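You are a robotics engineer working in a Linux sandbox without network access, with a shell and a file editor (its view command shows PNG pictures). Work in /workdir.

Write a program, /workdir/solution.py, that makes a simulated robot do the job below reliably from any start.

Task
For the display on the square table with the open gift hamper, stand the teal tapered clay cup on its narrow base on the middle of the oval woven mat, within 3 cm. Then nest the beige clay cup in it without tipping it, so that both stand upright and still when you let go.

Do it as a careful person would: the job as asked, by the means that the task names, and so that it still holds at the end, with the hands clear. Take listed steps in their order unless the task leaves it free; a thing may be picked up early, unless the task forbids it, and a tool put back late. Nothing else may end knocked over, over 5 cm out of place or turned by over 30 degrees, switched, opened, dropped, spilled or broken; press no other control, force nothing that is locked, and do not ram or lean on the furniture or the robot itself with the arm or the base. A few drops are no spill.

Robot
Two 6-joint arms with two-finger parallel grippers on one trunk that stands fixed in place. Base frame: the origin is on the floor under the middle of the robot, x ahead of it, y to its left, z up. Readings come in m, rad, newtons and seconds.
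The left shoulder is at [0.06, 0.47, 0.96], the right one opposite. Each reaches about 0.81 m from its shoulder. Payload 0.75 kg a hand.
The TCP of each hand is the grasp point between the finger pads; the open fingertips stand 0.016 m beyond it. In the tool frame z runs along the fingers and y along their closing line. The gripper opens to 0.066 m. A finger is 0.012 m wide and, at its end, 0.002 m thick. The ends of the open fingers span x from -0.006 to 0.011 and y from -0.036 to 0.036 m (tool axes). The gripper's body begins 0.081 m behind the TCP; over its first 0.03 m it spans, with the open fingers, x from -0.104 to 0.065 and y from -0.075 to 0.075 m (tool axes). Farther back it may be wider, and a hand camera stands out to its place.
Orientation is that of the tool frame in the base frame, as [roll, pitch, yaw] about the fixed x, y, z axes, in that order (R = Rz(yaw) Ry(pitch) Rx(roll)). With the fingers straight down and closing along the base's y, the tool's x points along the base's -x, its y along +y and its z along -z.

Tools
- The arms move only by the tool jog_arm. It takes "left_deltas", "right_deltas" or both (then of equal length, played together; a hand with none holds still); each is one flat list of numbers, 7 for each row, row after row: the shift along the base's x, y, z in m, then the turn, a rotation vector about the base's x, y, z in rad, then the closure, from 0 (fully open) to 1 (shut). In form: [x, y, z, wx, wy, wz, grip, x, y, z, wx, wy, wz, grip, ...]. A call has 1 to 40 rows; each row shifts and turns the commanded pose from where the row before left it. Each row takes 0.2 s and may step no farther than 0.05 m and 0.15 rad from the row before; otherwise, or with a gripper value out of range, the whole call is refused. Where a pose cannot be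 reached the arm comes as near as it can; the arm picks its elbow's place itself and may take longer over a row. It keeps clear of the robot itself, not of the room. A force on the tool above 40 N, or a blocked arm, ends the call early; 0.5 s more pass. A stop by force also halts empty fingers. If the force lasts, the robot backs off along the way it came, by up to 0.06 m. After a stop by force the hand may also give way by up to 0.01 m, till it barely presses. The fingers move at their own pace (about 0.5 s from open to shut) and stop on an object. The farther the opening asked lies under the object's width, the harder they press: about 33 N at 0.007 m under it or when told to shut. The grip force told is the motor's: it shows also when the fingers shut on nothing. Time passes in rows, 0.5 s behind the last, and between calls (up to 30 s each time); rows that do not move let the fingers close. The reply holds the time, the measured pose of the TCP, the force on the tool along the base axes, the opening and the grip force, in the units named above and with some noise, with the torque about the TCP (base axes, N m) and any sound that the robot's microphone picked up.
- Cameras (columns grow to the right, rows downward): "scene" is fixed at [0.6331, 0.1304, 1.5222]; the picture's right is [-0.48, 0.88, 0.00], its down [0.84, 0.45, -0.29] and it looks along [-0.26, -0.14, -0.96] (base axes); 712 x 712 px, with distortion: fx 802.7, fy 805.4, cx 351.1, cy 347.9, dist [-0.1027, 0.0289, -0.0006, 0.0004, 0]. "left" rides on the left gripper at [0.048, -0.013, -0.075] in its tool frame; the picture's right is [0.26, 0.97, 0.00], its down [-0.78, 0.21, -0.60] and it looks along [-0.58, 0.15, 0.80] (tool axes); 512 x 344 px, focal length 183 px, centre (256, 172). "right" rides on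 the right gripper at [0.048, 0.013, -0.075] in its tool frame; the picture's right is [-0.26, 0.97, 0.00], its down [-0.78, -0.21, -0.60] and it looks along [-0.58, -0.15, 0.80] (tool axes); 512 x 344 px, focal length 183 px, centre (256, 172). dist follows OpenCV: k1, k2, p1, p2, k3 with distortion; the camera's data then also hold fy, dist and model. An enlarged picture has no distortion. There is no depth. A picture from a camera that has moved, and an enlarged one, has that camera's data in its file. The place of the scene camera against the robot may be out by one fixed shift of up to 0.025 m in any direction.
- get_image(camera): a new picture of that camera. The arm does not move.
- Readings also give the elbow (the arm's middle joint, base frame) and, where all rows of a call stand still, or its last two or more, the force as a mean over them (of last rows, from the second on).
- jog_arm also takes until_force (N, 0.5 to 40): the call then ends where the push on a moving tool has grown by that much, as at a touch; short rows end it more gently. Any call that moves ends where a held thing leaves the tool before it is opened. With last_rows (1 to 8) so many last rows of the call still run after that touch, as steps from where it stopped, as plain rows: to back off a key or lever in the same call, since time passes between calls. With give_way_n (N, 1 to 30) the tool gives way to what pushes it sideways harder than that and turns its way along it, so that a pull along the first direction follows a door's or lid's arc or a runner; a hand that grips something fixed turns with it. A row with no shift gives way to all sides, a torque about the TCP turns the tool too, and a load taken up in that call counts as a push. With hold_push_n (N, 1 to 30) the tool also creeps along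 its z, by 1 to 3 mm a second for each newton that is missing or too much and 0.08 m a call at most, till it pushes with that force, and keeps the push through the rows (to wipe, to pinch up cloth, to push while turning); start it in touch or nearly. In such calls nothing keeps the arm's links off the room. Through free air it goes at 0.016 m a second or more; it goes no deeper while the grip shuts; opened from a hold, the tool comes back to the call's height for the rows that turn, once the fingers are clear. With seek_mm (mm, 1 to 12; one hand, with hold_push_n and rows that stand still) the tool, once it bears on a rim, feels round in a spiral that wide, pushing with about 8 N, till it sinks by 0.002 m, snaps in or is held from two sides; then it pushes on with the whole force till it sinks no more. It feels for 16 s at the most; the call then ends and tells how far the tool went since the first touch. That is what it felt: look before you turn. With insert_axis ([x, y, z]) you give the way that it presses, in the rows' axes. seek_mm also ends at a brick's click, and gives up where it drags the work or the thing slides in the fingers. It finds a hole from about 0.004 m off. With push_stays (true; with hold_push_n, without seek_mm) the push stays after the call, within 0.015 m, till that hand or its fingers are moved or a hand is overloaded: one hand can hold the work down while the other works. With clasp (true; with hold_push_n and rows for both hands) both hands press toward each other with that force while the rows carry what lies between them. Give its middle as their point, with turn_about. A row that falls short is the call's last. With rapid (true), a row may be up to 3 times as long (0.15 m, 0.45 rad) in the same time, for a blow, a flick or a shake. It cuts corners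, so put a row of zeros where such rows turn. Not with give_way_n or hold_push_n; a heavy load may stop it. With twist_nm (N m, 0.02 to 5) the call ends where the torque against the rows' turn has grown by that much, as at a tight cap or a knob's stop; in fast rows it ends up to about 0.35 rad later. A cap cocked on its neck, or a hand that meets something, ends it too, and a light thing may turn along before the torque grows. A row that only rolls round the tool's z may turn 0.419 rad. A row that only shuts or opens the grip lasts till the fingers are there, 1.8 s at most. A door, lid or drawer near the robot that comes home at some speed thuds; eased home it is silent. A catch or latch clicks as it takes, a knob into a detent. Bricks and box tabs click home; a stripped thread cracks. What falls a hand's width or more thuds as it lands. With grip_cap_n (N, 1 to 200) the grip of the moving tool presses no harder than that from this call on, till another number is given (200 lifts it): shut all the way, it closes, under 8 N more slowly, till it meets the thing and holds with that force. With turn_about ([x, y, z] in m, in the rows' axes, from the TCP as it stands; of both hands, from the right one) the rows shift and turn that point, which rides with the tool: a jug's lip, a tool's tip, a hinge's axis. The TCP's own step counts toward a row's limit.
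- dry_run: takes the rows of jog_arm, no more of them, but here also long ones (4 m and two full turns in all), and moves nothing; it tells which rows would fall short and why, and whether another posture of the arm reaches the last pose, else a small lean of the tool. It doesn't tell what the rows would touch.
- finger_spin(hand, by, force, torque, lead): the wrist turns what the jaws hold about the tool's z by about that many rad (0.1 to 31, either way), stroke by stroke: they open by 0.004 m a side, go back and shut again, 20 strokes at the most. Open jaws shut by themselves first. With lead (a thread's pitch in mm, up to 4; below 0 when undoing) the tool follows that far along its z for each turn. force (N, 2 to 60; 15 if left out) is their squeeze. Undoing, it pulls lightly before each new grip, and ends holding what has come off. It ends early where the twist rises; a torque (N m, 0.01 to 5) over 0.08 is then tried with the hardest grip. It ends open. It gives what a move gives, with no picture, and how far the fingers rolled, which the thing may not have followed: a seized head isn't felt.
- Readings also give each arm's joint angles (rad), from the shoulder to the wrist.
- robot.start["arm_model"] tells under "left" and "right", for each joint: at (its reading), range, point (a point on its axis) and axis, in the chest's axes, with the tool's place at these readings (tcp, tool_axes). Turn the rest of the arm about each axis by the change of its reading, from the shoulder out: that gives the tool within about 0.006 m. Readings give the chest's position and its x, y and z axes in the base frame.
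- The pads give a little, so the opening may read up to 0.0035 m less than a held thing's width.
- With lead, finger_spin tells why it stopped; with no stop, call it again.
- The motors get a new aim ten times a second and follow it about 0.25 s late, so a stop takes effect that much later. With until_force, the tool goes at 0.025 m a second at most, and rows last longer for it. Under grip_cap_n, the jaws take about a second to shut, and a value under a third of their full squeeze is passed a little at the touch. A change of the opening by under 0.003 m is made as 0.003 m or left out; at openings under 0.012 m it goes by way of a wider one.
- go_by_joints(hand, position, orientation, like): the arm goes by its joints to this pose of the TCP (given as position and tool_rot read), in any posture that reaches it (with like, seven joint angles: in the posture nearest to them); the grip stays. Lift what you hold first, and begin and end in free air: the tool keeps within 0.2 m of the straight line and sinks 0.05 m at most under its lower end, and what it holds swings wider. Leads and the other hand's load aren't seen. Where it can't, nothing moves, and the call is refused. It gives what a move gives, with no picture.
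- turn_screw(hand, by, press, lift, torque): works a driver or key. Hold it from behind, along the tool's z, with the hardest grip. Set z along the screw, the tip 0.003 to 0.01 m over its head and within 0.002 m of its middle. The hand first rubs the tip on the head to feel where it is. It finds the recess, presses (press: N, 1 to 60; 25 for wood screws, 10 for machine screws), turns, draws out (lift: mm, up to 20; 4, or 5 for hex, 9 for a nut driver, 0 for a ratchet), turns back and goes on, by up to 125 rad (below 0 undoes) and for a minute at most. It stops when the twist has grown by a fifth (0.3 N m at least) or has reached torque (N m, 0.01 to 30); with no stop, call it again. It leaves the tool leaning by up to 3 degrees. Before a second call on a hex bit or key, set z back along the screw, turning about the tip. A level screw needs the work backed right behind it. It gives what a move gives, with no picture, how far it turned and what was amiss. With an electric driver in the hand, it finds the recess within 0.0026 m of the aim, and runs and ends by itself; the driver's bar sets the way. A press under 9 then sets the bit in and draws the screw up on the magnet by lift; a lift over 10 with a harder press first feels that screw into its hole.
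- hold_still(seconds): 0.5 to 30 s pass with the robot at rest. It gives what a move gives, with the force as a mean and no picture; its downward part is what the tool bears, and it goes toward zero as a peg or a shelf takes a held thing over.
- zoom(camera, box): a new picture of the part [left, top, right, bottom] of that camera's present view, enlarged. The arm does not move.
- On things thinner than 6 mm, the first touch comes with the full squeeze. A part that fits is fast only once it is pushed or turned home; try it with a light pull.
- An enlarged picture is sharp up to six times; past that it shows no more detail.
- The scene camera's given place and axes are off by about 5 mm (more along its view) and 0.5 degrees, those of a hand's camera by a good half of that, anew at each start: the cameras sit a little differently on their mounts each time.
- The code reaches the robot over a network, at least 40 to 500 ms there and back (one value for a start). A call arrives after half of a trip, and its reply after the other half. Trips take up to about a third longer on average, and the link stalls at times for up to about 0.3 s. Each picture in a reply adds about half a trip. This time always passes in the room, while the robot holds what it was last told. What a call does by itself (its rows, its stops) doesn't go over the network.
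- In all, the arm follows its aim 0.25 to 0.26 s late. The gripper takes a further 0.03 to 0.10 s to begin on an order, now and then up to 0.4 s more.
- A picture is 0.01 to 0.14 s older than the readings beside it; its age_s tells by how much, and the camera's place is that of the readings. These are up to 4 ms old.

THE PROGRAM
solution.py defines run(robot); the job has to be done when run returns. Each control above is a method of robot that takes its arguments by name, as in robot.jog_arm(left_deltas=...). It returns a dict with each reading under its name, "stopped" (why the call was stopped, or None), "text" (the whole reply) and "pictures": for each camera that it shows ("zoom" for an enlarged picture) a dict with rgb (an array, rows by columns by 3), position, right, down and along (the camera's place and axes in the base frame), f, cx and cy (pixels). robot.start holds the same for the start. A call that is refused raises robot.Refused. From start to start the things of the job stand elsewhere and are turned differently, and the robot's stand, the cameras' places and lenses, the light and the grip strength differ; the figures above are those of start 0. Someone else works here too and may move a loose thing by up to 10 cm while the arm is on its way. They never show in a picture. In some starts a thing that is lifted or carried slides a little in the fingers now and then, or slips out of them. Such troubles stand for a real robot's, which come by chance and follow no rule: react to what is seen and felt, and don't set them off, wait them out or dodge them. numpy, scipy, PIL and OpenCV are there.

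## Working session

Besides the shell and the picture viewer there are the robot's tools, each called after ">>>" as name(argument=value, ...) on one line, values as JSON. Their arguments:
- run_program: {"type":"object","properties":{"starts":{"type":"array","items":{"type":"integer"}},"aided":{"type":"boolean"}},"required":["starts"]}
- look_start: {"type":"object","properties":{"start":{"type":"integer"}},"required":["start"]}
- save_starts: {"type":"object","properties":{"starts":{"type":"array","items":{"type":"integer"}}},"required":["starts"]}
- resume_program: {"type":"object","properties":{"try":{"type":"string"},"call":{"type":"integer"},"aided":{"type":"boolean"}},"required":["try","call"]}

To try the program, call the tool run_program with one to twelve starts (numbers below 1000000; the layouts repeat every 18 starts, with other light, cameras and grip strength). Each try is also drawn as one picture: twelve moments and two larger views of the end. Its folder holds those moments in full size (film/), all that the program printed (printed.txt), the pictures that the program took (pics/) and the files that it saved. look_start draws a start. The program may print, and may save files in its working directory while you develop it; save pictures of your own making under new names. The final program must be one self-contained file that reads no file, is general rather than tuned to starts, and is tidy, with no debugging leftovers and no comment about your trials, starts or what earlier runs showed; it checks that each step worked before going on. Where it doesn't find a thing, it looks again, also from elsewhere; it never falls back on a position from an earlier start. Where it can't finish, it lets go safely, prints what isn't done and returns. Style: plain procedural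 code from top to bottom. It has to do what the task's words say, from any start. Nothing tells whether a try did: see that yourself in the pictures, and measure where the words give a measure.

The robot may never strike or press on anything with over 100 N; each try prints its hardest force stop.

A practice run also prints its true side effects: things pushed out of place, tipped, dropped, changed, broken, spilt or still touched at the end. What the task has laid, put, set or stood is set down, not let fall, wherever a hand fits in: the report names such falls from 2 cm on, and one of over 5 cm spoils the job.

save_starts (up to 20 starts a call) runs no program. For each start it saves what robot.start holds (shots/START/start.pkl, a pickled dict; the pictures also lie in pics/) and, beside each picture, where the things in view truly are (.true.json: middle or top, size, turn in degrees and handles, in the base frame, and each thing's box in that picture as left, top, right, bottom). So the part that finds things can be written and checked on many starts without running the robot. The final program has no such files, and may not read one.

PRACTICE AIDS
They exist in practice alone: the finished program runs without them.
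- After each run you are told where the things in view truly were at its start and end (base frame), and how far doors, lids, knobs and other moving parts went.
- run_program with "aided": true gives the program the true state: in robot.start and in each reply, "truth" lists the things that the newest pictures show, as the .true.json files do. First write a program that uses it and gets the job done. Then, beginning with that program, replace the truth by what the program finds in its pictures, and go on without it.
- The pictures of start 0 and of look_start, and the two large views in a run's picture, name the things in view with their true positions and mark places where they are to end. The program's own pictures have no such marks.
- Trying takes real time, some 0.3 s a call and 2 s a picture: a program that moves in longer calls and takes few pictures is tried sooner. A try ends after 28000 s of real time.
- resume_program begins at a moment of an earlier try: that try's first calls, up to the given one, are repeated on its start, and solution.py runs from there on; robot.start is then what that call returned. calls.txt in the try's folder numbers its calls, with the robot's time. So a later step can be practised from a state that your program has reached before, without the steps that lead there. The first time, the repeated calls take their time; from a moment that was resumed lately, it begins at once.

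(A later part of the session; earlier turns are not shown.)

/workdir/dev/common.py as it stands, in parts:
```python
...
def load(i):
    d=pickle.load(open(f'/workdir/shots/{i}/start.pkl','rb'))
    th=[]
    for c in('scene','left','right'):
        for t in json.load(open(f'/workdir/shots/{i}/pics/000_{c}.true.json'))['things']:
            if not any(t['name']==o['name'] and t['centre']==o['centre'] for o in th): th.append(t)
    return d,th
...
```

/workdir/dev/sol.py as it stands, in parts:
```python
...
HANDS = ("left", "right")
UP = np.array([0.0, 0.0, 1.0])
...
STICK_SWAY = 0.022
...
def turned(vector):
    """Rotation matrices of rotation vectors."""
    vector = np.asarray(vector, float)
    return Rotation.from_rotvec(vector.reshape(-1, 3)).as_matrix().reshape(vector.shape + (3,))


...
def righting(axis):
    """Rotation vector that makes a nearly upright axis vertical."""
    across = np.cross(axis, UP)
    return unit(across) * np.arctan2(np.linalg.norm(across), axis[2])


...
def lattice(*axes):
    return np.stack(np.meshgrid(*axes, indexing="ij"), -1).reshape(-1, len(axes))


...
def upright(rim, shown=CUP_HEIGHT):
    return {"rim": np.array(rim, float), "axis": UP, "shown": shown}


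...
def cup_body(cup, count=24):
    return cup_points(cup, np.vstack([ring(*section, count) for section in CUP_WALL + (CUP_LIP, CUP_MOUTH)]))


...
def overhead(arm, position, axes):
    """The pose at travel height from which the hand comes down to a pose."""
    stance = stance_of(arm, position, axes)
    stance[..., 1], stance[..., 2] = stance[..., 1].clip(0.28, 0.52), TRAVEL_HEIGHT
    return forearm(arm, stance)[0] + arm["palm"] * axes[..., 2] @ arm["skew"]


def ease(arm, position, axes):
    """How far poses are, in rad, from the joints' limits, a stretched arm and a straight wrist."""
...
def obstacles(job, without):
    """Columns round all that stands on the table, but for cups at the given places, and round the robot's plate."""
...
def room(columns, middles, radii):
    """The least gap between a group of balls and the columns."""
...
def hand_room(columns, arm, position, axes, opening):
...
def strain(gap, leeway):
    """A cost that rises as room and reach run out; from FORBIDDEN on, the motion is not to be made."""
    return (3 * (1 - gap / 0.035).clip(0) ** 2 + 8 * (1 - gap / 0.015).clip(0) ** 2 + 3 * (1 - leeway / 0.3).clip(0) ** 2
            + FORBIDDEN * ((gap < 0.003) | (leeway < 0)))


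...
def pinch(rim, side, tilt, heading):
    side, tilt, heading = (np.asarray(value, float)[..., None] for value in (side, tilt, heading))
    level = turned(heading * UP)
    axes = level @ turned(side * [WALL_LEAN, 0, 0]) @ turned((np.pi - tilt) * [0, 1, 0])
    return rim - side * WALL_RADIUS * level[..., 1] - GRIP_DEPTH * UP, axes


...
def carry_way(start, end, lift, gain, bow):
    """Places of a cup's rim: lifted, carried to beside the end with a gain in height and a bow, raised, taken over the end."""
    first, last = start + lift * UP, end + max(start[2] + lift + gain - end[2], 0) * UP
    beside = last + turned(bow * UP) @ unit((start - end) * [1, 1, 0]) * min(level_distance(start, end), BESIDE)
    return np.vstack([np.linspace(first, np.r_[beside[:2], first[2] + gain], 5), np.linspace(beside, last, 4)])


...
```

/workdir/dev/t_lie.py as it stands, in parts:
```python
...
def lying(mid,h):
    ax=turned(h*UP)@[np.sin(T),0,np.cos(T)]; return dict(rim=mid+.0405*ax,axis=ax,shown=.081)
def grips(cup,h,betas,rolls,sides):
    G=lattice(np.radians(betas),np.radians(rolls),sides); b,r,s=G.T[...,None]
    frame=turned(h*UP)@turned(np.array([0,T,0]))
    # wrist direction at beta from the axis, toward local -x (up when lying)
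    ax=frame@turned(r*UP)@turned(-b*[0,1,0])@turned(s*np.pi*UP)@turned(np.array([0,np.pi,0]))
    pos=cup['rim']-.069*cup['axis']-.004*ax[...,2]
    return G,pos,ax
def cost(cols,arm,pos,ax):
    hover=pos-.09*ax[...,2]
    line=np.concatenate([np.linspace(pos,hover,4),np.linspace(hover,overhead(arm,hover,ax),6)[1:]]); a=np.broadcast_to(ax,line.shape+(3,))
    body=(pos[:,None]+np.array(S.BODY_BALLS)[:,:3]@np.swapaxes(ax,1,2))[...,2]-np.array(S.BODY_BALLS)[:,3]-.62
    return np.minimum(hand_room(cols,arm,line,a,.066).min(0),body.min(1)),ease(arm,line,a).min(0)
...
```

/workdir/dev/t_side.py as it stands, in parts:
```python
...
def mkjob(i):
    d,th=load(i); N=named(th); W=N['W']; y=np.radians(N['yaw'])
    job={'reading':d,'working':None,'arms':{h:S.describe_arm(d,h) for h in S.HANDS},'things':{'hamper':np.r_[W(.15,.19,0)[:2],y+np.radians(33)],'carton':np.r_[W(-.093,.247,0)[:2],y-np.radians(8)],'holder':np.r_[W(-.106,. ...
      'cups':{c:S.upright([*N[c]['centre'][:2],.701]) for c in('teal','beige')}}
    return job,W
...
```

```bash
cd /workdir && echo == 105; grep -B8 -A1 "held thing left" runs/019_start105/log.txt | cut -c1-220 | grep -v "look turn" | head -9; grep "plan beige" runs/019_start105/log.txt | tail -1; for s in 100 102 104 111; do echo == $s; grep -B7 " lost" runs/019_start$s/log.txt | cut -c1-200 | grep -v "^#.* get_image"; grep survey runs/019_start$s/log.txt | sed "s/.*holder': \[[^]]*\]//" | cut -c1-120; done
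```

```text
== 105
  ** beige:r-14
#64 93.2s r 1 rows d=[ 1. -0. -6.] -> [0.4487, -0.2074, 0.6945] err [ 1.  2. -0.] deg [-0. -0. -0.] F [-10.2, -9.0, 6.7] w 0.0439/0N 
#65 94.6s r 2 rows d=[0. 0. 0.] -> [0.4491, -0.2071, 0.6939] err [ 0.  0. -1.] deg [-0. -0. -0.] F [-6.5, -6.4, 5.8] w 0.0037/28N 
#66 95.5s r 2 rows d=[ 0. -0. 28.] -> [0.4465, -0.2092, 0.705] err [ -3.  -2. -17.] deg [-1.  1.  0.] F [11.5, 8.3, -13.6] w 0.0037/28N 
#67 96.5s r 2 rows d=[ 3.  2. 17.] -> [0.4488, -0.2068, 0.7221] err [-0.  0.  0.] deg [-0.  0.  0.] F [12.0, 9.6, -12.0] w 0.0037/28N 
#68 get_image right
    spot beige held rim [ 0.4722 -0.1592  0.7321] moved [ 5.1 -4.3  3. ] tilt [1.5 0.8] val 0.38 seen 0.52 sharp 1.12 tint 0.61
#69 99.5s r 9 rows d=[10. 92. 42.] -> [0.4559, -0.1513, 0.7525] err [ -3. -36. -12.] deg [ 1.  0. -7.] F [0.7, 1.5, 1.2] w 0.0000/21N stopped in row 7 (right hand): the held thing left the tool; the commanded pose is now
  ** #69!stopped in row 7 (right hand): the held thing left
    plan beige ('cost 5.09', 'right', (-1.0), array([-14., 150.]), 'turn 42', [[0.466, -0.156, 0.729], [0.468, -0.06, 0.774], [0.438, 0.041, 0.813]])
== 100
    look turn [ 0.2 -0.2  0. ] (135) joint [ 0.2 -0.1 -0. ] place [-2. -3. -0.] => skew [-0.9  1.2  0.1] shift [  7. -17.  -1.]
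    spot beige standing rim [ 0.5187 -0.179   0.7041] moved [-0.4 -0.8  3.1] tilt [-0.3 -0.2] val 0.79 seen 0.82 sharp 1.38 tint 0.88
#47 92.6s r 2 rows d=[ -2.   3. -33.] -> [0.4745, -0.1714, 0.7473] err [-4. -3. -4.] deg [-0.  1.  0.] F [-12.8, -9.0, 4.9] w 0.0441/0N 
#48 93.6s r 1 rows d=[4. 3. 0.] -> [0.4787, -0.1678, 0.7476] err [0. 1. 0.] deg [ 0.  0. -0.] F [-12.2, -7.3, 4.7] w 0.0441/0N 
    look turn [-0.1  0.1 -0. ] (164) => skew [-0.9  1.2  0.1] shift [  7. -17.  -1.]
    spot beige standing rim [ 0.5473 -0.1803  0.7056] moved [28.6 -1.4  1.5] tilt [-2.5  0.2] val 0.37 seen 0.49 sharp 1.54 tint 0.73
  ** beige:r-7 lost
} {'teal': [0.607, 0.186, 0.701], 'beige': [0.519, -0.18, 0.701]} {'hamper': (-1.7804609013922348), 'room': (0.784456562
, 'mat': [0.474, -0.005, 0.782]} {'teal': [0.475, -0.007, 0.707], 'beige': [0.519, -0.178, 0.701]} {'hamper': (-1.779608
, 'mat': [0.475, -0.005, 0.782]} {'teal': [0.475, -0.007, 0.707], 'beige': [0.55, -0.183, 0.701]} {'hamper': (-1.7795154
, 'mat': [0.474, -0.006, 0.782]} {'beige': [0.48, -0.004, 0.746], 'teal': [0.48, -0.004, 0.707]} {'hamper': (-1.78012873
== 102
    look turn [ 0.2  3.3 -2.5] (136) joint [ 0.2  3.4 -2.5] place [ 14. -11.   4.] => skew [ 0.2  3.4 -2.5] shift [ 14. -11.   4.]
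    plan beige ('cost 4.74', 'right', (-1.0), array([-14., 150.]), 'turn 42', [[0.462, -0.169, 0.729], [0.464, -0.074, 0.774], [0.434, 0.026, 0.813]])
#52 100.2s r 7 rows d=[  -9.   12. -180.] -> [0.4346, -0.188, 0.7796] err [ 3. -1.  5.] deg [ 0. -0. -0.] F [4.0, 3.4, 3.8] w 0.0441/0N 
    look turn [-0.6 -1.  -0.7] (173) joint [-0.6 -1.2 -0.9] place [-7.  0.  2.] => skew [-0.4  2.2 -3.4] shift [  7. -11.   6.]
    spot beige standing rim [ 0.4635 -0.1395  0.7073] moved [ 1.5 29.2  6.3] tilt [-1.8 -0.2] val 0.52 seen 0.69 sharp 1.20 tint 0.87
  ** beige:r-14 lost
} {'teal': [0.58, 0.196, 0.701], 'beige': [0.462, -0.169, 0.701]} {'hamper': (-1.7799161633232918), 'room': (0.785719882
, 'mat': [0.437, 0.026, 0.778]} {'teal': [0.434, 0.026, 0.707], 'beige': [0.462, -0.169, 0.701]} {'hamper': (-1.77998369
, 'mat': [0.437, 0.026, 0.771]} {'teal': [0.434, 0.026, 0.707], 'beige': [0.468, -0.139, 0.701]} {'hamper': (-1.77924673
, 'mat': [0.437, 0.026, 0.786]} {'beige': [0.434, 0.028, 0.746], 'teal': [0.434, 0.028, 0.707]} {'hamper': (-1.778862018
== 104
    look turn [-0.1  0.3 -1. ] (167) joint [-0.1  0.4 -0.5] place [-0.  2.  2.] => skew [1.3 1.3 1.2] shift [ -6. -11.  -0.]
    spot beige standing rim [ 0.4543 -0.1648  0.7043] moved [-0.6 -0.9  3.3] tilt [-1.1  0.4] val 1.00 seen 1.00 sharp 1.22 tint 0.62
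#49 81.2s r 2 rows d=[ -2.  -2. -35.] -> [0.4295, -0.1667, 0.7507] err [0. 1. 0.] deg [-0.  0. -0.] F [2.2, 0.0, 4.5] w 0.0440/0N 
    look turn [-0.3 -0.1 -1.1] (139) => skew [1.1 1.2 0.7] shift [ -6. -11.  -0.]
    spot beige standing rim [ 0.4707 -0.1419  0.7051] moved [16.4 22.9  0.8] tilt [-1.1  0.8] val 0.90 seen 0.77 sharp 1.26 tint 0.49
  ** beige:r21 lost
} {'beige': [0.455, -0.164, 0.701], 'teal': [0.568, 0.209, 0.701]} {'hamper': (-1.7759181325486506), 'room': (0.78512496
, 'mat': [0.421, 0.009, 0.775]} {'beige': [0.455, -0.164, 0.701], 'teal': [0.419, 0.015, 0.707]} {'hamper': (-1.77413365
, 'mat': [0.421, 0.009, 0.776]} {'beige': [0.472, -0.139, 0.701], 'teal': [0.419, 0.015, 0.707]} {'hamper': (-1.77468113
, 'mat': [0.421, 0.01, 0.772]} {'beige': [0.418, 0.016, 0.746], 'teal': [0.418, 0.016, 0.707]} {'hamper': (-1.7746705950
, 'mat': [0.421, 0.009, 0.773]} {'beige': [0.429, 0.001, 0.746], 'teal': [0.429, 0.001, 0.707]} {'hamper': (-1.774191717
, 'mat': [0.421, 0.009, 0.776]} {'beige': [0.435, -0.002, 0.746], 'teal': [0.435, -0.002, 0.707]} {'hamper': (-1.7762350
== 111
    look turn [ 0.1 -0.1 -0. ] (140) => skew [2.9 0.3 5.3] shift [10. 22. -7.]
    spot beige standing rim [ 0.2039 -0.6674  0.701 ] moved [-0.7  0.5  0.1] tilt [-0.6 -0.4] val 0.64 seen 0.73 sharp 1.18 tint 0.75
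#99 169.1s r 2 rows d=[  0.  -2. -24.] -> [0.1599, -0.6853, 0.7304] err [-0.  1.  0.] deg [ 0. -0.  0.] F [-2.0, 8.6, 8.1] w 0.0440/0N 
    look turn [ 0.2 -0.2 -0.1] (92) => skew [3.  0.2 5.2] shift [10. 22. -7.]
  ** #100 no-beige-near
  ** beige:r-14 lost
} {'teal': [0.549, -0.485, 0.701], 'beige': [0.212, -0.667, 0.701]} {'hamper': (-2.569750795160533), 'room': (3.13820270
, 'mat': [0.328, -0.503, -0.018]} {'teal': [0.317, -0.515, 0.707], 'beige': [0.211, -0.667, 0.701]} {'hamper': (-2.56612
, 'mat': [0.328, -0.502, 3.116]} {'teal': [0.334, -0.505, 0.707], 'beige': [0.211, -0.667, 0.701]} {'hamper': (-2.568471
, 'mat': [0.328, -0.503, 3.126]} {'teal': [0.334, -0.505, 0.707], 'beige': [0.253, -0.693, 0.701]} {'hamper': (-2.566744
, 'mat': [0.328, -0.503, 3.127]} {'beige': [0.334, -0.502, 0.746], 'teal': [0.334, -0.502, 0.707]} {'hamper': (-2.565481
```

```bash
cd /workdir && awk '/beige:r35/{f=1} f' runs/019_start109/log.txt | cut -c1-175 | grep -v "look turn\|get_image\|zoom" | head -75
```

```text
  ** beige:r35
#58 87.3s r 1 rows d=[-0. -0. -6.] -> [0.4543, -0.1604, 0.6865] err [-0.  0.  0.] deg [ 0. -0.  0.] F [-10.6, -8.2, 9.4] w 0.0441/0N 
#59 88.5s r 2 rows d=[0. 0. 0.] -> [0.455, -0.1604, 0.6855] err [ 1.  0. -1.] deg [-0. -0. -0.] F [-8.9, -6.5, 8.5] w 0.0058/22N 
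#60 89.5s r 2 rows d=[-0. -0. 28.] -> [0.4515, -0.1616, 0.6971] err [ -3.  -1. -16.] deg [-0.  1.  0.] F [12.7, 6.3, -15.1] w 0.0058/22N 
#61 90.5s r 2 rows d=[ 3.  1. 16.] -> [0.455, -0.1609, 0.7133] err [ 0. -0. -0.] deg [-0.  0.  0.] F [14.9, 5.9, -11.9] w 0.0058/23N 
#62 no-beige-held
    spot beige slid rim [ 0.4849 -0.1851  0.7295] moved [-4.7 -6.9  1. ] tilt [ 1.  -3.6] val 0.62 seen 0.36 sharp 1.01 tint 0.63
#63 94.4s r 9 rows d=[ 34. 123.  81.] -> [0.4918, -0.0399, 0.8077] err [ 3. -2. 13.] deg [-0. -2. -0.] F [-18.5, -13.4, 2.4] w 0.0058/22N 
#64 95.4s r 2 rows d=[ -3.   2. -13.] -> [0.4897, -0.0372, 0.7934] err [ 1.  1. -1.] deg [-0. -0. -0.] F [-16.4, -13.5, 4.0] w 0.0058/22N 
    spot beige held rim [ 0.5186 -0.0663  0.8076] moved [-0.2  0.  -0.1] tilt [0.1 0.4] val 0.63 seen 0.36 sharp 1.06 tint 0.73
#66 97.3s r 2 rows d=[1. 2. 5.] -> [0.4889, -0.0348, 0.7854] err [ -1.   0. -13.] deg [-0.  1.  0.] F [13.9, 10.6, -5.6] w 0.0058/22N 
#67 98.3s r 2 rows d=[ 1. -0. 13.] -> [0.4902, -0.037, 0.7903] err [-0. -2. -8.] deg [-1.  0. -0.] F [19.4, 15.4, -9.4] w 0.0058/22N 
#68 99.2s r 1 rows d=[0. 2. 8.] -> [0.4902, -0.0354, 0.7964] err [-0. -0. -2.] deg [-0.  0. -0.] F [13.4, 11.5, -9.0] w 0.0058/22N 
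    spot beige held rim [ 0.5173 -0.0677  0.8111] moved [-0.2 -0.2  0.1] tilt [-0.8 -0.1] val 0.62 seen 0.36 sharp 1.06 tint 0.67
#70 101.9s r 6 rows d=[-28. 108.   2.] -> [0.4652, 0.0736, 0.8223] err [ 3.  1. 24.] deg [ 0. -2.  0.] F [-16.3, -24.6, 1.4] w 0.0058/22N 
#71 102.9s r 2 rows d=[ -3.  -1. -24.] -> [0.4637, 0.0766, 0.8042] err [2. 4. 6.] deg [ 0. -1. -0.] F [4.2, 6.5, 4.3] w 0.0058/22N 
#72 103.7s r 1 rows d=[-2. -4. -6.] -> [0.4627, 0.0733, 0.7977] err [ 1.  0. -1.] deg [ 0.  0. -0.] F [2.4, 5.9, 3.2] w 0.0058/22N 
    spot beige held rim [0.4828 0.0296 0.8118] moved [ 0.  -0.  -0.1] tilt [0.1 0.9] val 0.66 seen 0.36 sharp 1.04 tint 0.70
    spot beige held rim [0.4826 0.0296 0.812 ] moved [-0.1  0.   0.1] tilt [0.  0.9] val 0.65 seen 0.36 sharp 1.04 tint 0.69
#75 106.5s r 2 rows d=[-13. -19.   0.] -> [0.4466, 0.0479, 0.7671] err [ -4.  -6. -31.] deg [-3.  2. -0.] F [16.4, 22.8, -10.3] w 0.0058/22N 
#76 107.7s r 3 rows d=[ 4.  6. 31.] -> [0.4514, 0.0548, 0.7971] err [ 1.  1. -1.] deg [ 0. -0. -0.] F [14.8, 21.1, -7.9] w 0.0058/22N 
    spot beige held rim [0.4712 0.0112 0.8118] moved [0.1 0.  0. ] tilt [ 0.1 -0.6] val 0.59 seen 0.36 sharp 0.96 tint 0.64
    spot teal under rim [0.4836 0.0396 0.7075] moved [3.3 8.9 0.5] tilt [-0.1  0.3] val 0.33 seen 0.48 sharp 1.13 tint 0.37
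#78 110.4s r 3 rows d=[12. 28.  0.] -> [0.4656, 0.0849, 0.8221] err [ 2.  2. 25.] deg [ 2. -1. -0.] F [-16.5, -24.6, 1.5] w 0.0058/22N 
#79 111.4s r 2 rows d=[ -2.  -2. -23.] -> [0.4633, 0.0829, 0.7991] err [-0. -0.  0.] deg [-0. -0.  0.] F [-18.7, -27.4, 2.2] w 0.0055/22N 
#80 112.8s r 4 rows d=[  0.   0. -42.] -> [0.4623, 0.0822, 0.7586] err [-1. -1.  2.] deg [-0.  0.  0.] F [-7.7, -12.6, 5.0] w 0.0055/22N 
    spot beige held rim [0.4828 0.0389 0.773 ] moved [ 0.1 -0.1 -0.2] tilt [-0.1  0.2] val 0.64 seen 0.37 sharp 0.95 tint 0.70
#82 114.4s r 1 rows d=[ 1.  1. -4.] -> [0.4637, 0.0828, 0.753] err [ 0. -0. -2.] deg [ 0.  0. -0.] F [-16.7, -25.3, 5.3] w 0.0055/22N 
#83 115.2s r 1 rows d=[-0.  0. -4.] -> [0.463, 0.083, 0.749] err [-0. -0.  0.] deg [ 0.  0. -0.] F [-13.0, -20.2, 6.2] w 0.0055/22N 
#84 116.0s r 1 rows d=[ 0.  0. -4.] -> [0.463, 0.0834, 0.7455] err [-0.  0.  1.] deg [ 0.  0. -0.] F [-17.7, -26.0, 6.5] w 0.0055/22N 
#85 116.9s r 1 rows d=[ 0. -0. -4.] -> [0.4627, 0.083, 0.742] err [-1. -0.  0.] deg [-0.  0.  0.] F [-16.4, -24.5, 7.9] w 0.0055/22N 
#86 117.9s r 1 rows d=[ 1.  0. -2.] -> [0.4652, 0.0849, 0.7433] err [2. 2. 3.] deg [ 1. -1.  0.] F [2.9, 3.1, 3.0] w 0.0055/22N 
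#87 118.7s r 1 rows d=[-2. -2. -3.] -> [0.464, 0.0846, 0.7421] err [1. 2. 2.] deg [ 0. -1.  0.] F [-6.9, -9.4, 5.8] w 0.0055/22N 
#88 119.5s r 1 rows d=[-1. -2. -2.] -> [0.4637, 0.0846, 0.7418] err [0. 2. 2.] deg [ 0. -0.  0.] F [-4.0, -5.9, 5.1] w 0.0055/22N 
#89 120.4s r 1 rows d=[-0. -2. -2.] -> [0.4622, 0.0839, 0.7408] err [-1.  1.  1.] deg [0. 0. 0.] F [-3.1, -2.9, 6.8] w 0.0055/22N 
#90 121.9s r 4 rows d=[  1.  -1. -11.] -> [0.4631, 0.085, 0.7403] err [-0.  2. 10.] deg [ 0. -0. -0.] F [-15.7, -22.2, 16.3] w 0.0055/22N 
    LOWERED aim [0.4836 0.0396 0.7075] high 47.2
  ** in47
#92 123.2s r 2 rows d=[0. 0. 0.] -> [0.4617, 0.0806, 0.7255] err [ -1.  -4. -15.] deg [-1.  1. -0.] F [-4.7, -8.0, 5.8] w 0.0304/0N 
  ** #93 no-beige-released
  ** relNone
#94 125.3s r 4 rows d=[ 0.  0. 50.] -> [0.4581, 0.0764, 0.7483] err [ -4.  -4. -27.] deg [-2.  1. -0.] F [15.5, 24.4, -10.7] w 0.0304/0N 
#95 126.3s r 2 rows d=[ 4.  4. 27.] -> [0.4622, 0.0809, 0.7731] err [ 1.  0. -2.] deg [-0.  0.  0.] F [9.2, 15.8, -8.8] w 0.0304/0N 
#96 127.5s r 2 rows d=[0. 0. 0.] -> [0.4621, 0.0813, 0.7746] err [-0.  0.  1.] deg [ 0. -0. -0.] F [19.4, 28.3, -9.4] w 0.0444/0N 
#97 132.1s r 20 rows d=[-326. -265.  206.] -> [0.143, -0.181, 1.006] err [ 7.  3. 25.] deg [ 1. -0. -1.] F [0.0, -0.3, -8.6] w 0.0444/0N 
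#99 no-teal-mapping
#100 no-teal-mapping
    spot beige mapping rim [0.4618 0.0233 0.6918] moved [ -7.3  -5.2 -24.2] tilt [-2.6  2.2] val 0.63 seen 1.00 sharp 1.00 tint 0.82
  ** S
    survey {'hamper': [0.716, 0.0, -1.775], 'carton': [0.584, -0.214, 0.657], 'holder': [0.418, -0.067, 0.0], 'mat': [0.477, 0.028, 0.718]} {'beige': [0.476, 0.032, 0.746], 't
#102 140.0s l 13 rows d=[179.   4. -83.] -> [0.3215, 0.1808, 0.9281] err [-0. -1.  9.] deg [-1.  0. -0.] F [-0.3, -1.5, 5.5] w 0.0441/0N 
    spot beige nested rim [0.4708 0.0295 0.7591] moved [-5.3 -3.  12.6] tilt [ 6.8 -7. ] val 1.11 seen 1.00 sharp 1.47 tint 0.80
  ** rise None/9.8°
#105 144.2s l 12 rows d=[-185.    3.   53.] -> [0.1381, 0.1868, 0.9656] err [  2.   3. -15.] deg [ 2.  0. -1.] F [1.8, -1.7, -9.1] w 0.0441/0N 
#106 147.6s r 14 rows d=[115.  45. -91.] -> [0.258, -0.132, 0.929] err [-0.  3. 10.] deg [ 1. -0.  1.] F [1.2, 3.5, 5.8] w 0.0444/0N 
    spot beige nested rim [0.4695 0.025  0.7567] moved [-6.6 -7.4 10.2] tilt [ 6.1 -6.6] val 1.07 seen 1.00 sharp 1.31 tint 0.50
  ** rise 43.0/9.0°
#109 152.0s r 13 rows d=[-122.  -52.   52.] -> [0.1357, -0.1875, 0.9647] err [ -1.  -3. -16.] deg [-2.  0.  0.] F [-1.8, -0.9, -9.6] w 0.0444/0N 
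    plan beige ('cost 0.17', 'left', (1.0), array([ 21., -78.]), 'turn 0', [[0.476, 0.032, 0.778], [0.476, 0.032, 0.778], [0.476, 0.032, 0.778]])
#110 158.1s l 15 rows d=[ 305. -153.   -3.] -> [0.44, 0.0323, 0.9683] err [-3. -1.  3.] deg [-1.  1.  0.] F [-14.6, 15.3, -3.1] w 0.0441/0N 
    plan beige ('cost 0.17', 'left', (1.0), array([ 21., -84.]), 'turn 0', [[0.476, 0.032, 0.778], [0.476, 0.032, 0.778], [0.476, 0.032, 0.778]])
#112 162.4s l 4 rows d=[ 4.  5. -4.] -> [0.4471, 0.0365, 0.9671] err [ 3. -1.  3.] deg [-1. -0. -0.] F [-1.8, 1.6, 2.7] w 0.0441/0N 
    plan beige ('cost 0.35', 'left', (1.0), array([ 21., -84.]), 'turn 0', [[0.476, 0.032, 0.778], [0.476, 0.032, 0.778], [0.476, 0.032, 0.778]])
#114 166.9s l 5 rows d=[  -0.   -5. -134.] -> [0.4457, 0.0327, 0.8354] err [-1.  2.  2.] deg [-0. -0. -0.] F [2.9, -2.6, 5.3] w 0.0441/0N 
    spot beige standing rim [0.4752 0.0311 0.753 ] moved [-0.9 -1.3  3. ] tilt [ 8.7 -4.1] val 1.02 seen 1.00 sharp 1.30 tint 0.76
#116 168.9s l 2 rows d=[  1.   2. -26.] -> [0.4431, 0.0354, 0.8039] err [-4.  1. -6.] deg [ 1. -0. -0.] F [-12.5, 15.4, 3.2] w 0.0441/0N 
    spot beige standing rim [0.4745 0.0328 0.7505] moved [-0.7  1.7 -2.6] tilt [ 7. -7.] val 0.90 seen 0.88 sharp 1.33 tint 0.84
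#118 170.8s l 2 rows d=[  4.   1. -22.] -> [0.4489, 0.0331, 0.7882] err [ 2. -3.  7.] deg [-1.  0. -0.] F [1.8, -3.9, 5.5] w 0.0441/0N 
#119 171.6s l 1 rows d=[-2.  3. -7.] -> [0.4484, 0.0382, 0.781] err [ 2.  2. -1.] deg [ 0. -0.  0.] F [3.2, -2.4, 5.4] w 0.0441/0N 
    spot beige near rim [0.4741 0.032  0.7505] moved [-0.4 -0.7  0. ] tilt [ 7.3 -6.5] val 0.92 seen 0.82 sharp 1.30 tint 0.77
#121 173.5s l 3 rows d=[ -2.  -3. -28.] -> [0.4434, 0.0377, 0.7475] err [-3.  2. -5.] deg [ 1.  0. -0.] F [-12.0, 13.6, 4.6] w 0.0441/0N 
#122 174.4s l 1 rows d=[ 3. -2.  0.] -> [0.4455, 0.0338, 0.7475] err [-1. -2.  0.] deg [-0.  0. -0.] F [-7.0, 6.3, 5.3] w 0.0441/0N 
    spot beige near rim [0.4739 0.0321 0.7489] moved [-0.2  0.1 -1.5] tilt [ 7.3 -6.4] val 0.82 seen 0.71 sharp 1.28 tint 0.74
  ** beige:l21
#124 175.9s l 1 rows d=[ 1.  2. -1.] -> [0.4481, 0.0341, 0.748] err [ 2. -2.  2.] deg [-0. -0. -0.] F [1.9, -3.5, 4.5] w 0.0441/0N 
```

```bash
cd /workdir/dev && cat > t_lie2.py <<'EOF'
from t_lie import *
def gripsB(cup,tilts):
    G=lattice([-1,1],np.radians(tilts),np.radians(np.arange(-180,180,15)))
    p,a=S.pinch(np.zeros(3),*G.T); R=turned(-S.righting(cup['axis']))
    pos,ax=cup['rim']+p@R.T,R@a
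    k=(ax[:,2,2]<-0.45)&(pos[:,2]>.645)
    return G[k],pos[k],ax[k]
def costB(cols,arm,pos,ax,cup):
    pre=pos+.035*cup['axis']*0-.04*ax[...,2]; hover=pre+.07*UP
    line=np.concatenate([np.linspace(pos,pre,3),np.linspace(pre,hover,4)[1:],np.linspace(hover,overhead(arm,hover,ax),6)[1:]]); a=np.broadcast_to(ax,line.shape+(3,))
    body=(pos[:,None]+np.array(S.BODY_BALLS)[:,:3]@np.swapaxes(ax,1,2))[...,2]-np.array(S.BODY_BALLS)[:,3]-.62
    return np.minimum(hand_room(cols,arm,line,a,.03).min(0),body.min(1)),ease(arm,line,a).min(0)
rng=np.random.default_rng(0); R=[]
for i in range(18):
    job,W=mkjob(i); m=W(0,0,.707); job['cups']['teal']=S.upright(m); b=job['cups'].pop('beige')['rim']; cols=obstacles(job,[np.zeros(3)])
    n=0
    while n<20:
        mid=np.r_[(b+(m-b)*rng.uniform(.15,.55))[:2]+rng.normal(0,.025,2),.652]; h=rng.uniform(-np.pi,np.pi); c=lying(mid,h)
        g=room(cols,cup_body(c),0.)
        if g<-.002: continue
        n+=1; row=[g]
        for tilts in ((-42,-35,35,42),(-56,-49,-42,-35,35,42,49,56),(-70,-63,-56,-49,-42,-35,35,42,49,56,63,70)):
            G,pos,ax=gripsB(c,tilts); best=-1
            for arm in job['arms'].values():
                gap,e=costB(cols,arm,pos,ax,c); best=max(best,np.where(e>0,gap,-1).max())
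            row.append(best)
        for betas,rolls,sides in (((40,47,54,62,70),(-25,-12,0,12,25),(0,)),((45,60,75,90,105),(-25,-12,0,12,25),(0,1))):
            G,pos,ax=grips(c,h,betas,rolls,sides); best=-1
            for arm in job['arms'].values():
                gap,e=cost(cols,arm,pos,ax); best=max(best,np.where(e>0,gap,-1).max())
            row.append(best)
        R.append(row+[max(row[2],row[5])])
R=np.array(R)
for t in(-.005,0,.003,.01): print(t,(R[:,1:]>t).mean(0))
EOF
python t_lie2.py; cd ..; python - <<'EOF'
import pickle,cv2,numpy as np
L=pickle.load(open('/workdir/runs/019_start105/log.pkl','rb'))
P=[(n,k,list(r['pictures'].values())[0]) for n,name,k,r in L if name in('get_image',) and n>=69]
im=P[0][2]['rgb'][200:600,80:480,::-1]; cv2.imwrite('/workdir/view/z.png',cv2.resize(im,None,fx=1.6,fy=1.6,interpolation=cv2.INTER_CUBIC))
EOF
```

```text
-0.005 [0.36 0.47 0.66 0.52 0.72 0.85]
0 [0.33 0.44 0.58 0.33 0.54 0.74]
0.003 [0.3  0.39 0.5  0.21 0.45 0.67]
0.01 [0.25 0.3  0.39 0.07 0.22 0.47]
```

View /workdir/view/z.png

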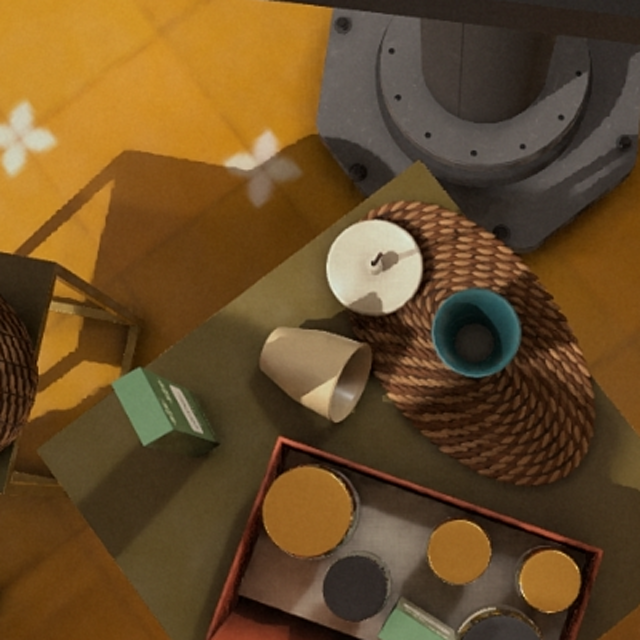

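```bash
cd /workdir/dev && cat > t_low.py <<'EOF'
from t_side import *
from sol import *
H=np.radians(np.arange(-180,180,6))
def dp(job,way,cols,hands=HANDS):
    grips=lattice([-1,1],np.radians(np.arange(-21,45,7)),H); best=(1e9,)
    for hand in hands:
        arm=job['arms'][hand]; C=[];G=[];E=[]
        pts=np.vstack([way[0]-[0,0,.028],way,way[-1]-[0,0,.06]])
        for k,rim in enumerate(pts):
            p,a=pinch(rim,*grips.T); c=cols if k<len(pts)-1 else cols[:-1]
            g=hand_room(c,arm,p,a,0.044 if k in(0,len(pts)-1) else 0.); e=ease(arm,p,a)
            C.append(strain(g,e).reshape(-1,60)); G.append(g.reshape(-1,60)); E.append(e.reshape(-1,60))
        V=C[0]; P=[]
        for k in range(1,len(pts)):
            m=0 if k in(1,len(pts)-1) else 3
            opts=np.array([np.roll(V,s,1)+0.01*s*s for s in range(-m,m+1)]); P.append(opts.argmin(0)-m); V=np.maximum(opts.min(0),C[k])+0.15*C[k]
        i,j=np.unravel_index(V.argmin(),V.shape); path=[j]
        for p in P[::-1]: path.append((path[-1]-p[i,path[-1]])%60)
        path=path[::-1]
        r=(V.min(),hand[0],grips[i*60,0],np.degrees(grips[i*60,1]).round(),np.degrees(H[path[0]]).round(),np.degrees(H[path[-1]]).round(),[int(1000*G[k][i,q]) for k,q in enumerate(path)],round(min(E[k][i,q] for k,q in enumerate(path)),2))
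        best=min(best,r,key=lambda r:r[0])
    return best
for i in (0,1,2,3,5,7,9,11,12,15,16,17):
    job,W=mkjob(i); m=W(0,0,.707); job['cups']['teal']=upright(m); st=job['cups']['beige']['rim']
    cols=obstacles(job,[st]); thin=cols.copy(); k=np.argmin(abs(cols[:,5]-STICK_SWAY)); d,th=load(i); s=[t for t in th if 'stick' in t['name']][0]['centre']
    thin[k,:2]=cols[k,:2]+1.8*(np.array(s[:2])-cols[k,:2]); thin[k,5]=.007
    for name,c,gain in(('now  ',cols,0),('thin ',thin,0),('high ',cols,.08)):
        r=min((dp(job,carry_way(st,m+[0,0,.106],.028,gain,b),c,('right',)) for b in(0,.15,.3)),key=lambda r:r[0])
        print(i,name,'%.1f'%r[0],*r[1:])
EOF
python t_low.py
```

```text
0 now   1.5 r -1.0 21.0 108.0 48.0 [17, 17, 27, 27, 31, 28, 41, 31, 50, 61, 19] 0.22
0 thin  1.0 r -1.0 -14.0 144.0 -162.0 [21, 21, 23, 34, 30, 25, 50, 62, 52, 56, 17] 0.24
0 high  0.9 r 1.0 -7.0 -78.0 -72.0 [26, 27, 26, 32, 27, 26, 27, 24, 32, 53, 22] 0.18
1 now   2.0 r -1.0 35.0 90.0 42.0 [22, 22, 24, 32, 31, 19, 27, 23, 30, 45, 19] 0.11
1 thin  1.5 r -1.0 35.0 90.0 48.0 [22, 22, 24, 32, 42, 26, 32, 23, 33, 46, 20] 0.15
1 high  2.0 r -1.0 35.0 90.0 42.0 [22, 22, 22, 34, 28, 19, 17, 15, 30, 45, 19] 0.11
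2 now   2.4 r -1.0 -14.0 150.0 -168.0 [22, 22, 22, 28, 23, 22, 42, 61, 52, 52, 14] 0.13
2 thin  1.9 r 1.0 -14.0 -114.0 -72.0 [30, 30, 34, 21, 15, 14, 37, 23, 31, 53, 18] 0.12
2 high  2.4 r -1.0 35.0 84.0 42.0 [18, 18, 16, 32, 30, 29, 30, 25, 30, 45, 19] 0.11
3 now   7.3 r 1.0 14.0 120.0 120.0 [8, 10, 12, 7, 15, 23, 55, 63, 75, 75, 66] 0.05
3 thin  3.4 r 1.0 7.0 114.0 114.0 [12, 12, 14, 14, 18, 28, 60, 64, 75, 75, 63] 0.14
3 high  6.1 r 1.0 14.0 120.0 108.0 [8, 10, 19, 35, 56, 60, 60, 66, 75, 75, 61] 0.05
5 now   1.5 r -1.0 14.0 78.0 54.0 [24, 25, 28, 27, 25, 18, 41, 32, 49, 68, 20] 0.16
5 thin  0.9 r -1.0 14.0 102.0 54.0 [24, 24, 30, 31, 29, 30, 48, 32, 50, 71, 26] 0.16
5 high  0.8 r 1.0 -7.0 -78.0 -72.0 [26, 26, 27, 33, 27, 27, 28, 24, 32, 53, 22] 0.19
7 now   2.3 r -1.0 -14.0 150.0 -168.0 [13, 13, 15, 25, 22, 18, 44, 57, 50, 52, 14] 0.13
7 thin  1.8 r 1.0 -14.0 -114.0 -72.0 [20, 20, 34, 26, 21, 19, 33, 28, 33, 53, 18] 0.13
7 high  2.3 r 1.0 -14.0 -114.0 -72.0 [20, 20, 30, 31, 24, 18, 19, 14, 28, 51, 14] 0.13
9 now   2.4 r -1.0 -14.0 138.0 -168.0 [15, 16, 15, 23, 21, 14, 45, 55, 49, 52, 14] 0.13
9 thin  2.0 r -1.0 -14.0 126.0 -162.0 [21, 22, 22, 29, 31, 22, 51, 56, 49, 54, 17] 0.12
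9 high  2.3 r 1.0 -14.0 -120.0 -72.0 [15, 15, 24, 36, 28, 24, 26, 19, 31, 51, 14] 0.13
11 now   1.3 r -1.0 28.0 90.0 42.0 [23, 23, 26, 38, 33, 20, 27, 26, 41, 55, 23] 0.19
11 thin  1.0 r -1.0 28.0 90.0 48.0 [23, 23, 26, 42, 37, 25, 32, 26, 43, 56, 24] 0.21
11 high  1.1 r -1.0 28.0 90.0 42.0 [23, 23, 28, 38, 25, 24, 26, 32, 41, 55, 23] 0.19
12 now   1.3 r -1.0 -7.0 144.0 -168.0 [20, 20, 20, 27, 23, 20, 43, 52, 48, 54, 22] 0.15
12 thin  1.0 r -1.0 -14.0 138.0 -162.0 [34, 34, 34, 35, 28, 27, 43, 63, 56, 55, 18] 0.24
12 high  1.0 r 1.0 -7.0 -60.0 -72.0 [30, 30, 30, 30, 26, 26, 28, 23, 22, 53, 22] 0.17
15 now   1.4 r -1.0 -14.0 150.0 -168.0 [23, 23, 21, 27, 23, 22, 42, 62, 52, 52, 14] 0.18
15 thin  1.0 r -1.0 -7.0 132.0 -168.0 [25, 26, 30, 35, 27, 19, 61, 44, 42, 54, 25] 0.15
15 high  1.0 r 1.0 -7.0 -66.0 -72.0 [28, 28, 29, 36, 27, 27, 27, 24, 22, 53, 22] 0.17
16 now   1.5 r -1.0 35.0 90.0 42.0 [28, 28, 28, 34, 29, 20, 24, 21, 30, 45, 19] 0.14
16 thin  1.2 r -1.0 28.0 90.0 48.0 [27, 27, 30, 43, 37, 25, 21, 20, 43, 56, 24] 0.15
16 high  1.3 r -1.0 35.0 90.0 42.0 [28, 28, 28, 34, 29, 24, 24, 21, 30, 45, 19] 0.14
17 now   2.1 r -1.0 35.0 78.0 42.0 [21, 21, 24, 38, 27, 19, 21, 21, 31, 45, 19] 0.14
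17 thin  1.7 r -1.0 35.0 78.0 48.0 [21, 21, 22, 38, 36, 22, 36, 25, 33, 47, 19] 0.17
17 high  1.7 r -1.0 35.0 78.0 42.0 [21, 21, 22, 36, 29, 30, 31, 29, 32, 45, 19] 0.14
```

```bash
cd /workdir && awk '/^#124 /{f=1} f' runs/019_start109/log.txt | cut -c1-150 | grep -v "look turn\|get_image\|zoom\|plan \|survey" | sed 's/ rows d=/ /; s/deg \[[^]]*\] //' | head -62
```

```text
#124 175.9s l 1 [ 1.  2. -1.] -> [0.4481, 0.0341, 0.748] err [ 2. -2.  2.] F [1.9, -3.5, 4.5] w 0.0441/0N 
#125 176.7s l 1 [-2.  2. -2.] -> [0.4477, 0.0357, 0.7464] err [ 2. -0.  0.] F [2.7, -4.9, 3.5] w 0.0441/0N 
#126 177.9s l 2 [0. 0. 0.] -> [0.4471, 0.0363, 0.7456] err [-1.  1. -1.] F [-3.9, 3.4, 2.6] w 0.0058/22N 
#127 179.1s l 3 [2. 3. 4.] -> [0.448, 0.0413, 0.7428] err [-2.  2. -7.] F [5.3, -6.1, -1.3] w 0.0058/22N 
#128 179.9s l 1 [ 2. -2.  4.] -> [0.4488, 0.0425, 0.7414] err [-1.  3. -5.] F [12.2, -10.6, -3.2] w 0.0058/22N 
#129 180.8s l 1 [ 1. -3.  4.] -> [0.4485, 0.0423, 0.7414] err [-1.  3. -4.] F [9.7, -8.7, -5.3] w 0.0058/22N 
#130 181.6s l 1 [ 1. -3.  4.] -> [0.4483, 0.0418, 0.7416] err [-1.  2. -4.] F [2.0, 1.0, -4.6] w 0.0058/22N 
#131 182.4s l 1 [ 1. -2.  4.] -> [0.4484, 0.0407, 0.7419] err [-1.  1. -4.] F [4.2, -3.7, -6.7] w 0.0058/22N 
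#132 183.2s l 1 [ 1. -1.  4.] -> [0.4485, 0.0405, 0.7423] err [-1.  1. -4.] F [4.0, -2.3, -8.3] w 0.0058/22N 
#133 184.1s l 1 [ 1. -1.  4.] -> [0.4487, 0.0402, 0.744] err [-1.  0. -2.] F [0.5, 0.5, -10.7] w 0.0058/22N 
#134 184.9s l 1 [ 1. -0.  4.] -> [0.4494, 0.038, 0.7489] err [-0. -2.  1.] F [4.6, -5.3, -9.6] w 0.0058/22N 
#135 185.7s l 1 [0. 2. 4.] -> [0.4479, 0.0381, 0.7524] err [-2. -2. -1.] F [-0.2, -1.7, -11.3] w 0.0058/22N 
#136 186.7s l 1 [2. 2. 4.] -> [0.4514, 0.0394, 0.7574] err [ 2. -0.  1.] F [4.6, -4.5, -10.5] w 0.0058/22N 
#137 187.5s l 1 [-2.  0.  4.] -> [0.4532, 0.0389, 0.7646] err [ 4. -1.  3.] F [14.0, -12.9, -11.6] w 0.0058/22N 
#138 188.3s l 1 [-4.  1.  4.] -> [0.4497, 0.0396, 0.7693] err [ 0. -0.  1.] F [13.9, -13.6, -11.3] w 0.0058/23N 
#139 189.1s l 1 [-0.  0.  2.] -> [0.4492, 0.0398, 0.7705] err [-0.  0. -1.] F [14.6, -14.0, -10.8] w 0.0058/22N 
#140 190.9s l 6 [ 1. 11.  0.] -> [0.4495, 0.0486, 0.7831] err [-1. -2. 13.] F [-10.4, 7.6, -1.9] w 0.0058/22N 
#141 191.8s l 1 [  1.   2. -12.] -> [0.4539, 0.0481, 0.7832] err [ 4. -2. 12.] F [-4.6, 4.5, 3.8] w 0.0058/22N 
#142 192.8s l 2 [ -4.   2. -12.] -> [0.4522, 0.0497, 0.7735] err [ 2. -1.  2.] F [2.8, -1.4, 5.1] w 0.0058/22N 
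#143 193.6s l 1 [-2.  1. -2.] -> [0.4512, 0.0509, 0.7706] err [ 1.  1. -1.] F [-2.4, 2.4, 2.5] w 0.0058/22N 
    spot beige held rim [0.4795 0.0372 0.7718] moved [ 0.3 -0.4  1.3] tilt [ 0.9 -0.2] val 0.65 seen 0.41 sharp 1.16 tint 0.74
#145 195.2s l 1 [-1. -0. -4.] -> [0.4475, 0.0505, 0.767] err [-2. -0.  0.] F [3.3, -3.1, 4.8] w 0.0058/22N 
#146 196.0s l 1 [ 2.  0. -4.] -> [0.4483, 0.0505, 0.7616] err [-2. -0. -1.] F [-2.4, 0.1, 4.0] w 0.0058/22N 
#147 196.8s l 1 [ 2.  0. -4.] -> [0.449, 0.0499, 0.7579] err [-1. -1.  0.] F [-3.6, 3.4, 4.3] w 0.0058/22N 
#148 197.7s l 1 [ 1.  1. -4.] -> [0.4502, 0.0526, 0.7524] err [ 0.  2. -2.] F [-11.6, 10.6, 4.5] w 0.0058/23N 
#149 199.1s l 4 [ -0.  -2. -10.] -> [0.4509, 0.051, 0.7475] err [1. 0. 5.] F [-13.1, 11.8, 11.4] w 0.0058/22N 
    LOWERED aim [0.4783 0.0371 0.707 ] high 41.8
  ** in42
#151 200.5s l 2 [0. 0. 0.] -> [0.4506, 0.0514, 0.7436] err [-0.  0. -4.] F [-8.6, 7.3, 6.4] w 0.0299/0N 
    spot beige released rim [0.4802 0.0365 0.7483] moved [ 1.9 -0.6  1.8] tilt [-1.4 -0.5] val 0.64 seen 0.61 sharp 1.23 tint 0.64
  ** rel41/2°
#153 201.9s l 1 [ 2. -2.  3.] -> [0.4529, 0.0492, 0.746] err [ 1. -0. -1.] F [-15.1, 12.9, 5.5] w 0.0299/0N 
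#154 203.2s l 2 [0. 0. 0.] -> [0.4525, 0.0489, 0.7459] err [-0. -0. -0.] F [-14.5, 12.5, 5.4] w 0.0061/22N 
#155 204.0s l 1 [-0.  0.  4.] -> [0.452, 0.0499, 0.7451] err [-0.  1. -5.] F [-7.2, 5.6, 0.9] w 0.0061/22N 
#156 204.8s l 1 [ 0. -1.  4.] -> [0.4507, 0.0508, 0.7455] err [-2.  2. -4.] F [-9.0, 7.3, -1.2] w 0.0061/22N 
#157 205.6s l 1 [ 2. -2.  4.] -> [0.4513, 0.0498, 0.7469] err [-1.  1. -3.] F [-6.6, 5.0, -2.6] w 0.0061/22N 
#158 206.4s l 1 [ 1. -1.  4.] -> [0.4506, 0.0488, 0.7476] err [-2. -0. -3.] F [1.1, -1.7, -3.6] w 0.0061/22N 
#159 207.2s l 1 [2. 0. 4.] -> [0.4512, 0.0499, 0.7476] err [-1.  1. -4.] F [4.5, -2.5, -5.7] w 0.0061/22N 
#160 208.1s l 1 [ 1. -1.  4.] -> [0.4519, 0.0484, 0.7481] err [-0. -1. -4.] F [14.4, -13.9, -8.6] w 0.0061/22N 
#161 208.9s l 1 [0. 1. 4.] -> [0.4519, 0.0487, 0.7499] err [-0. -0. -2.] F [15.7, -13.8, -10.6] w 0.0061/22N 
#162 209.7s l 1 [0. 0. 4.] -> [0.4524, 0.0487, 0.7535] err [ 0. -0. -0.] F [10.6, -10.5, -11.3] w 0.0061/22N 
#163 210.5s l 1 [-0.  0.  4.] -> [0.4534, 0.0496, 0.7581] err [1. 1. 1.] F [8.6, -7.4, -10.9] w 0.0061/22N 
#164 211.4s l 1 [-1. -1.  4.] -> [0.4536, 0.0486, 0.763] err [ 1. -0.  1.] F [12.1, -11.5, -10.6] w 0.0061/22N 
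#165 212.2s l 1 [-1.  0.  4.] -> [0.4519, 0.0489, 0.7675] err [-0. -0.  0.] F [13.5, -12.4, -10.3] w 0.0061/22N 
#166 213.1s l 1 [0. 0. 2.] -> [0.4513, 0.0495, 0.7686] err [-1.  0. -1.] F [15.7, -12.5, -9.6] w 0.0061/22N 
#167 213.9s l 1 [ 1. -0.  1.] -> [0.4517, 0.0495, 0.7701] err [-1.  0.  0.] F [2.6, -1.5, -9.1] w 0.0061/22N 
#168 215.1s l 3 [ 2.  5. -0.] -> [0.4555, 0.0524, 0.7811] err [ 2. -2. 11.] F [-10.0, 6.9, -2.5] w 0.0061/22N 
#169 215.9s l 1 [ -2.   2. -11.] -> [0.4573, 0.0532, 0.7817] err [ 3. -1. 12.] F [-14.2, 12.0, 3.1] w 0.0061/22N 
#170 217.1s l 2 [ -3.   1. -12.] -> [0.4536, 0.0549, 0.7684] err [-0.  1. -1.] F [-10.5, 10.3, 4.3] w 0.0061/22N 
    spot beige held rim [0.4799 0.0361 0.7721] moved [-0.4 -0.1  2.5] tilt [-0.5 -0.9] val 0.63 seen 0.39 sharp 1.07 tint 0.80
#172 218.7s l 1 [ 0. -1. -4.] -> [0.4543, 0.0539, 0.7655] err [ 0. -0.  1.] F [-16.0, 12.7, 3.5] w 0.0061/22N 
#173 219.5s l 1 [-0.  0. -4.] -> [0.4536, 0.0542, 0.7611] err [-0. -0. -0.] F [-16.7, 13.3, 3.3] w 0.0061/22N 
#174 220.3s l 1 [ 0.  0. -4.] -> [0.4545, 0.0528, 0.7592] err [ 0. -2.  2.] F [2.8, -2.4, 2.6] w 0.0061/22N 
#175 221.1s l 1 [-0.  2. -4.] -> [0.4534, 0.054, 0.7549] err [-1. -0. -0.] F [-5.1, 3.3, 3.3] w 0.0061/22N 
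#176 221.9s l 1 [ 1.  0. -4.] -> [0.4525, 0.0557, 0.7492] err [-2.  1. -2.] F [-8.4, 6.8, 4.8] w 0.0061/22N 
#177 223.2s l 3 [ 2. -1. -8.] -> [0.4548, 0.0543, 0.7429] err [ 1. -0.  2.] F [-3.7, 2.6, 4.3] w 0.0061/22N 
    LOWERED aim [0.4806 0.0356 0.707 ] high 39.2
  ** in39
#179 224.5s l 2 [0. 0. 0.] -> [0.4556, 0.0528, 0.7433] err [ 1. -2.  0.] F [-2.9, 1.4, 3.8] w 0.0299/0N 
    spot beige released rim [0.4752 0.0363 0.7401] moved [-5.3  0.7 -6.4] tilt [-0.2 -6.8] val 0.51 seen 0.71 sharp 1.12 tint 0.57
  ** rel33/7°
#181 226.6s l 4 [ 0.  0. 50.] -> [0.4517, 0.057, 0.7698] err [ -4.   4. -23.] F [6.1, -5.9, -8.8] w 0.0299/0N 
```

```bash
cd /workdir && grep -h -B4 "\*\* rel" runs/01[5-9]_*/log.txt | grep "w 0.03\|\*\* rel\|\*\* in" | sed 's/.*err \(\[[^]]*\]\).*/\1/' | tr -d '\n' | sed 's/\*\* in/\n in/g' | sed 's/  */ /g; s/\*\*//' | awk '{print}' | cut -c1-70 | paste - - | head -75
```

```text
[-1. -1. -1.]  rel44(44 t0,2 y10) ** rel45(45 t0,3 y16) ** rel35(35 t0	
```

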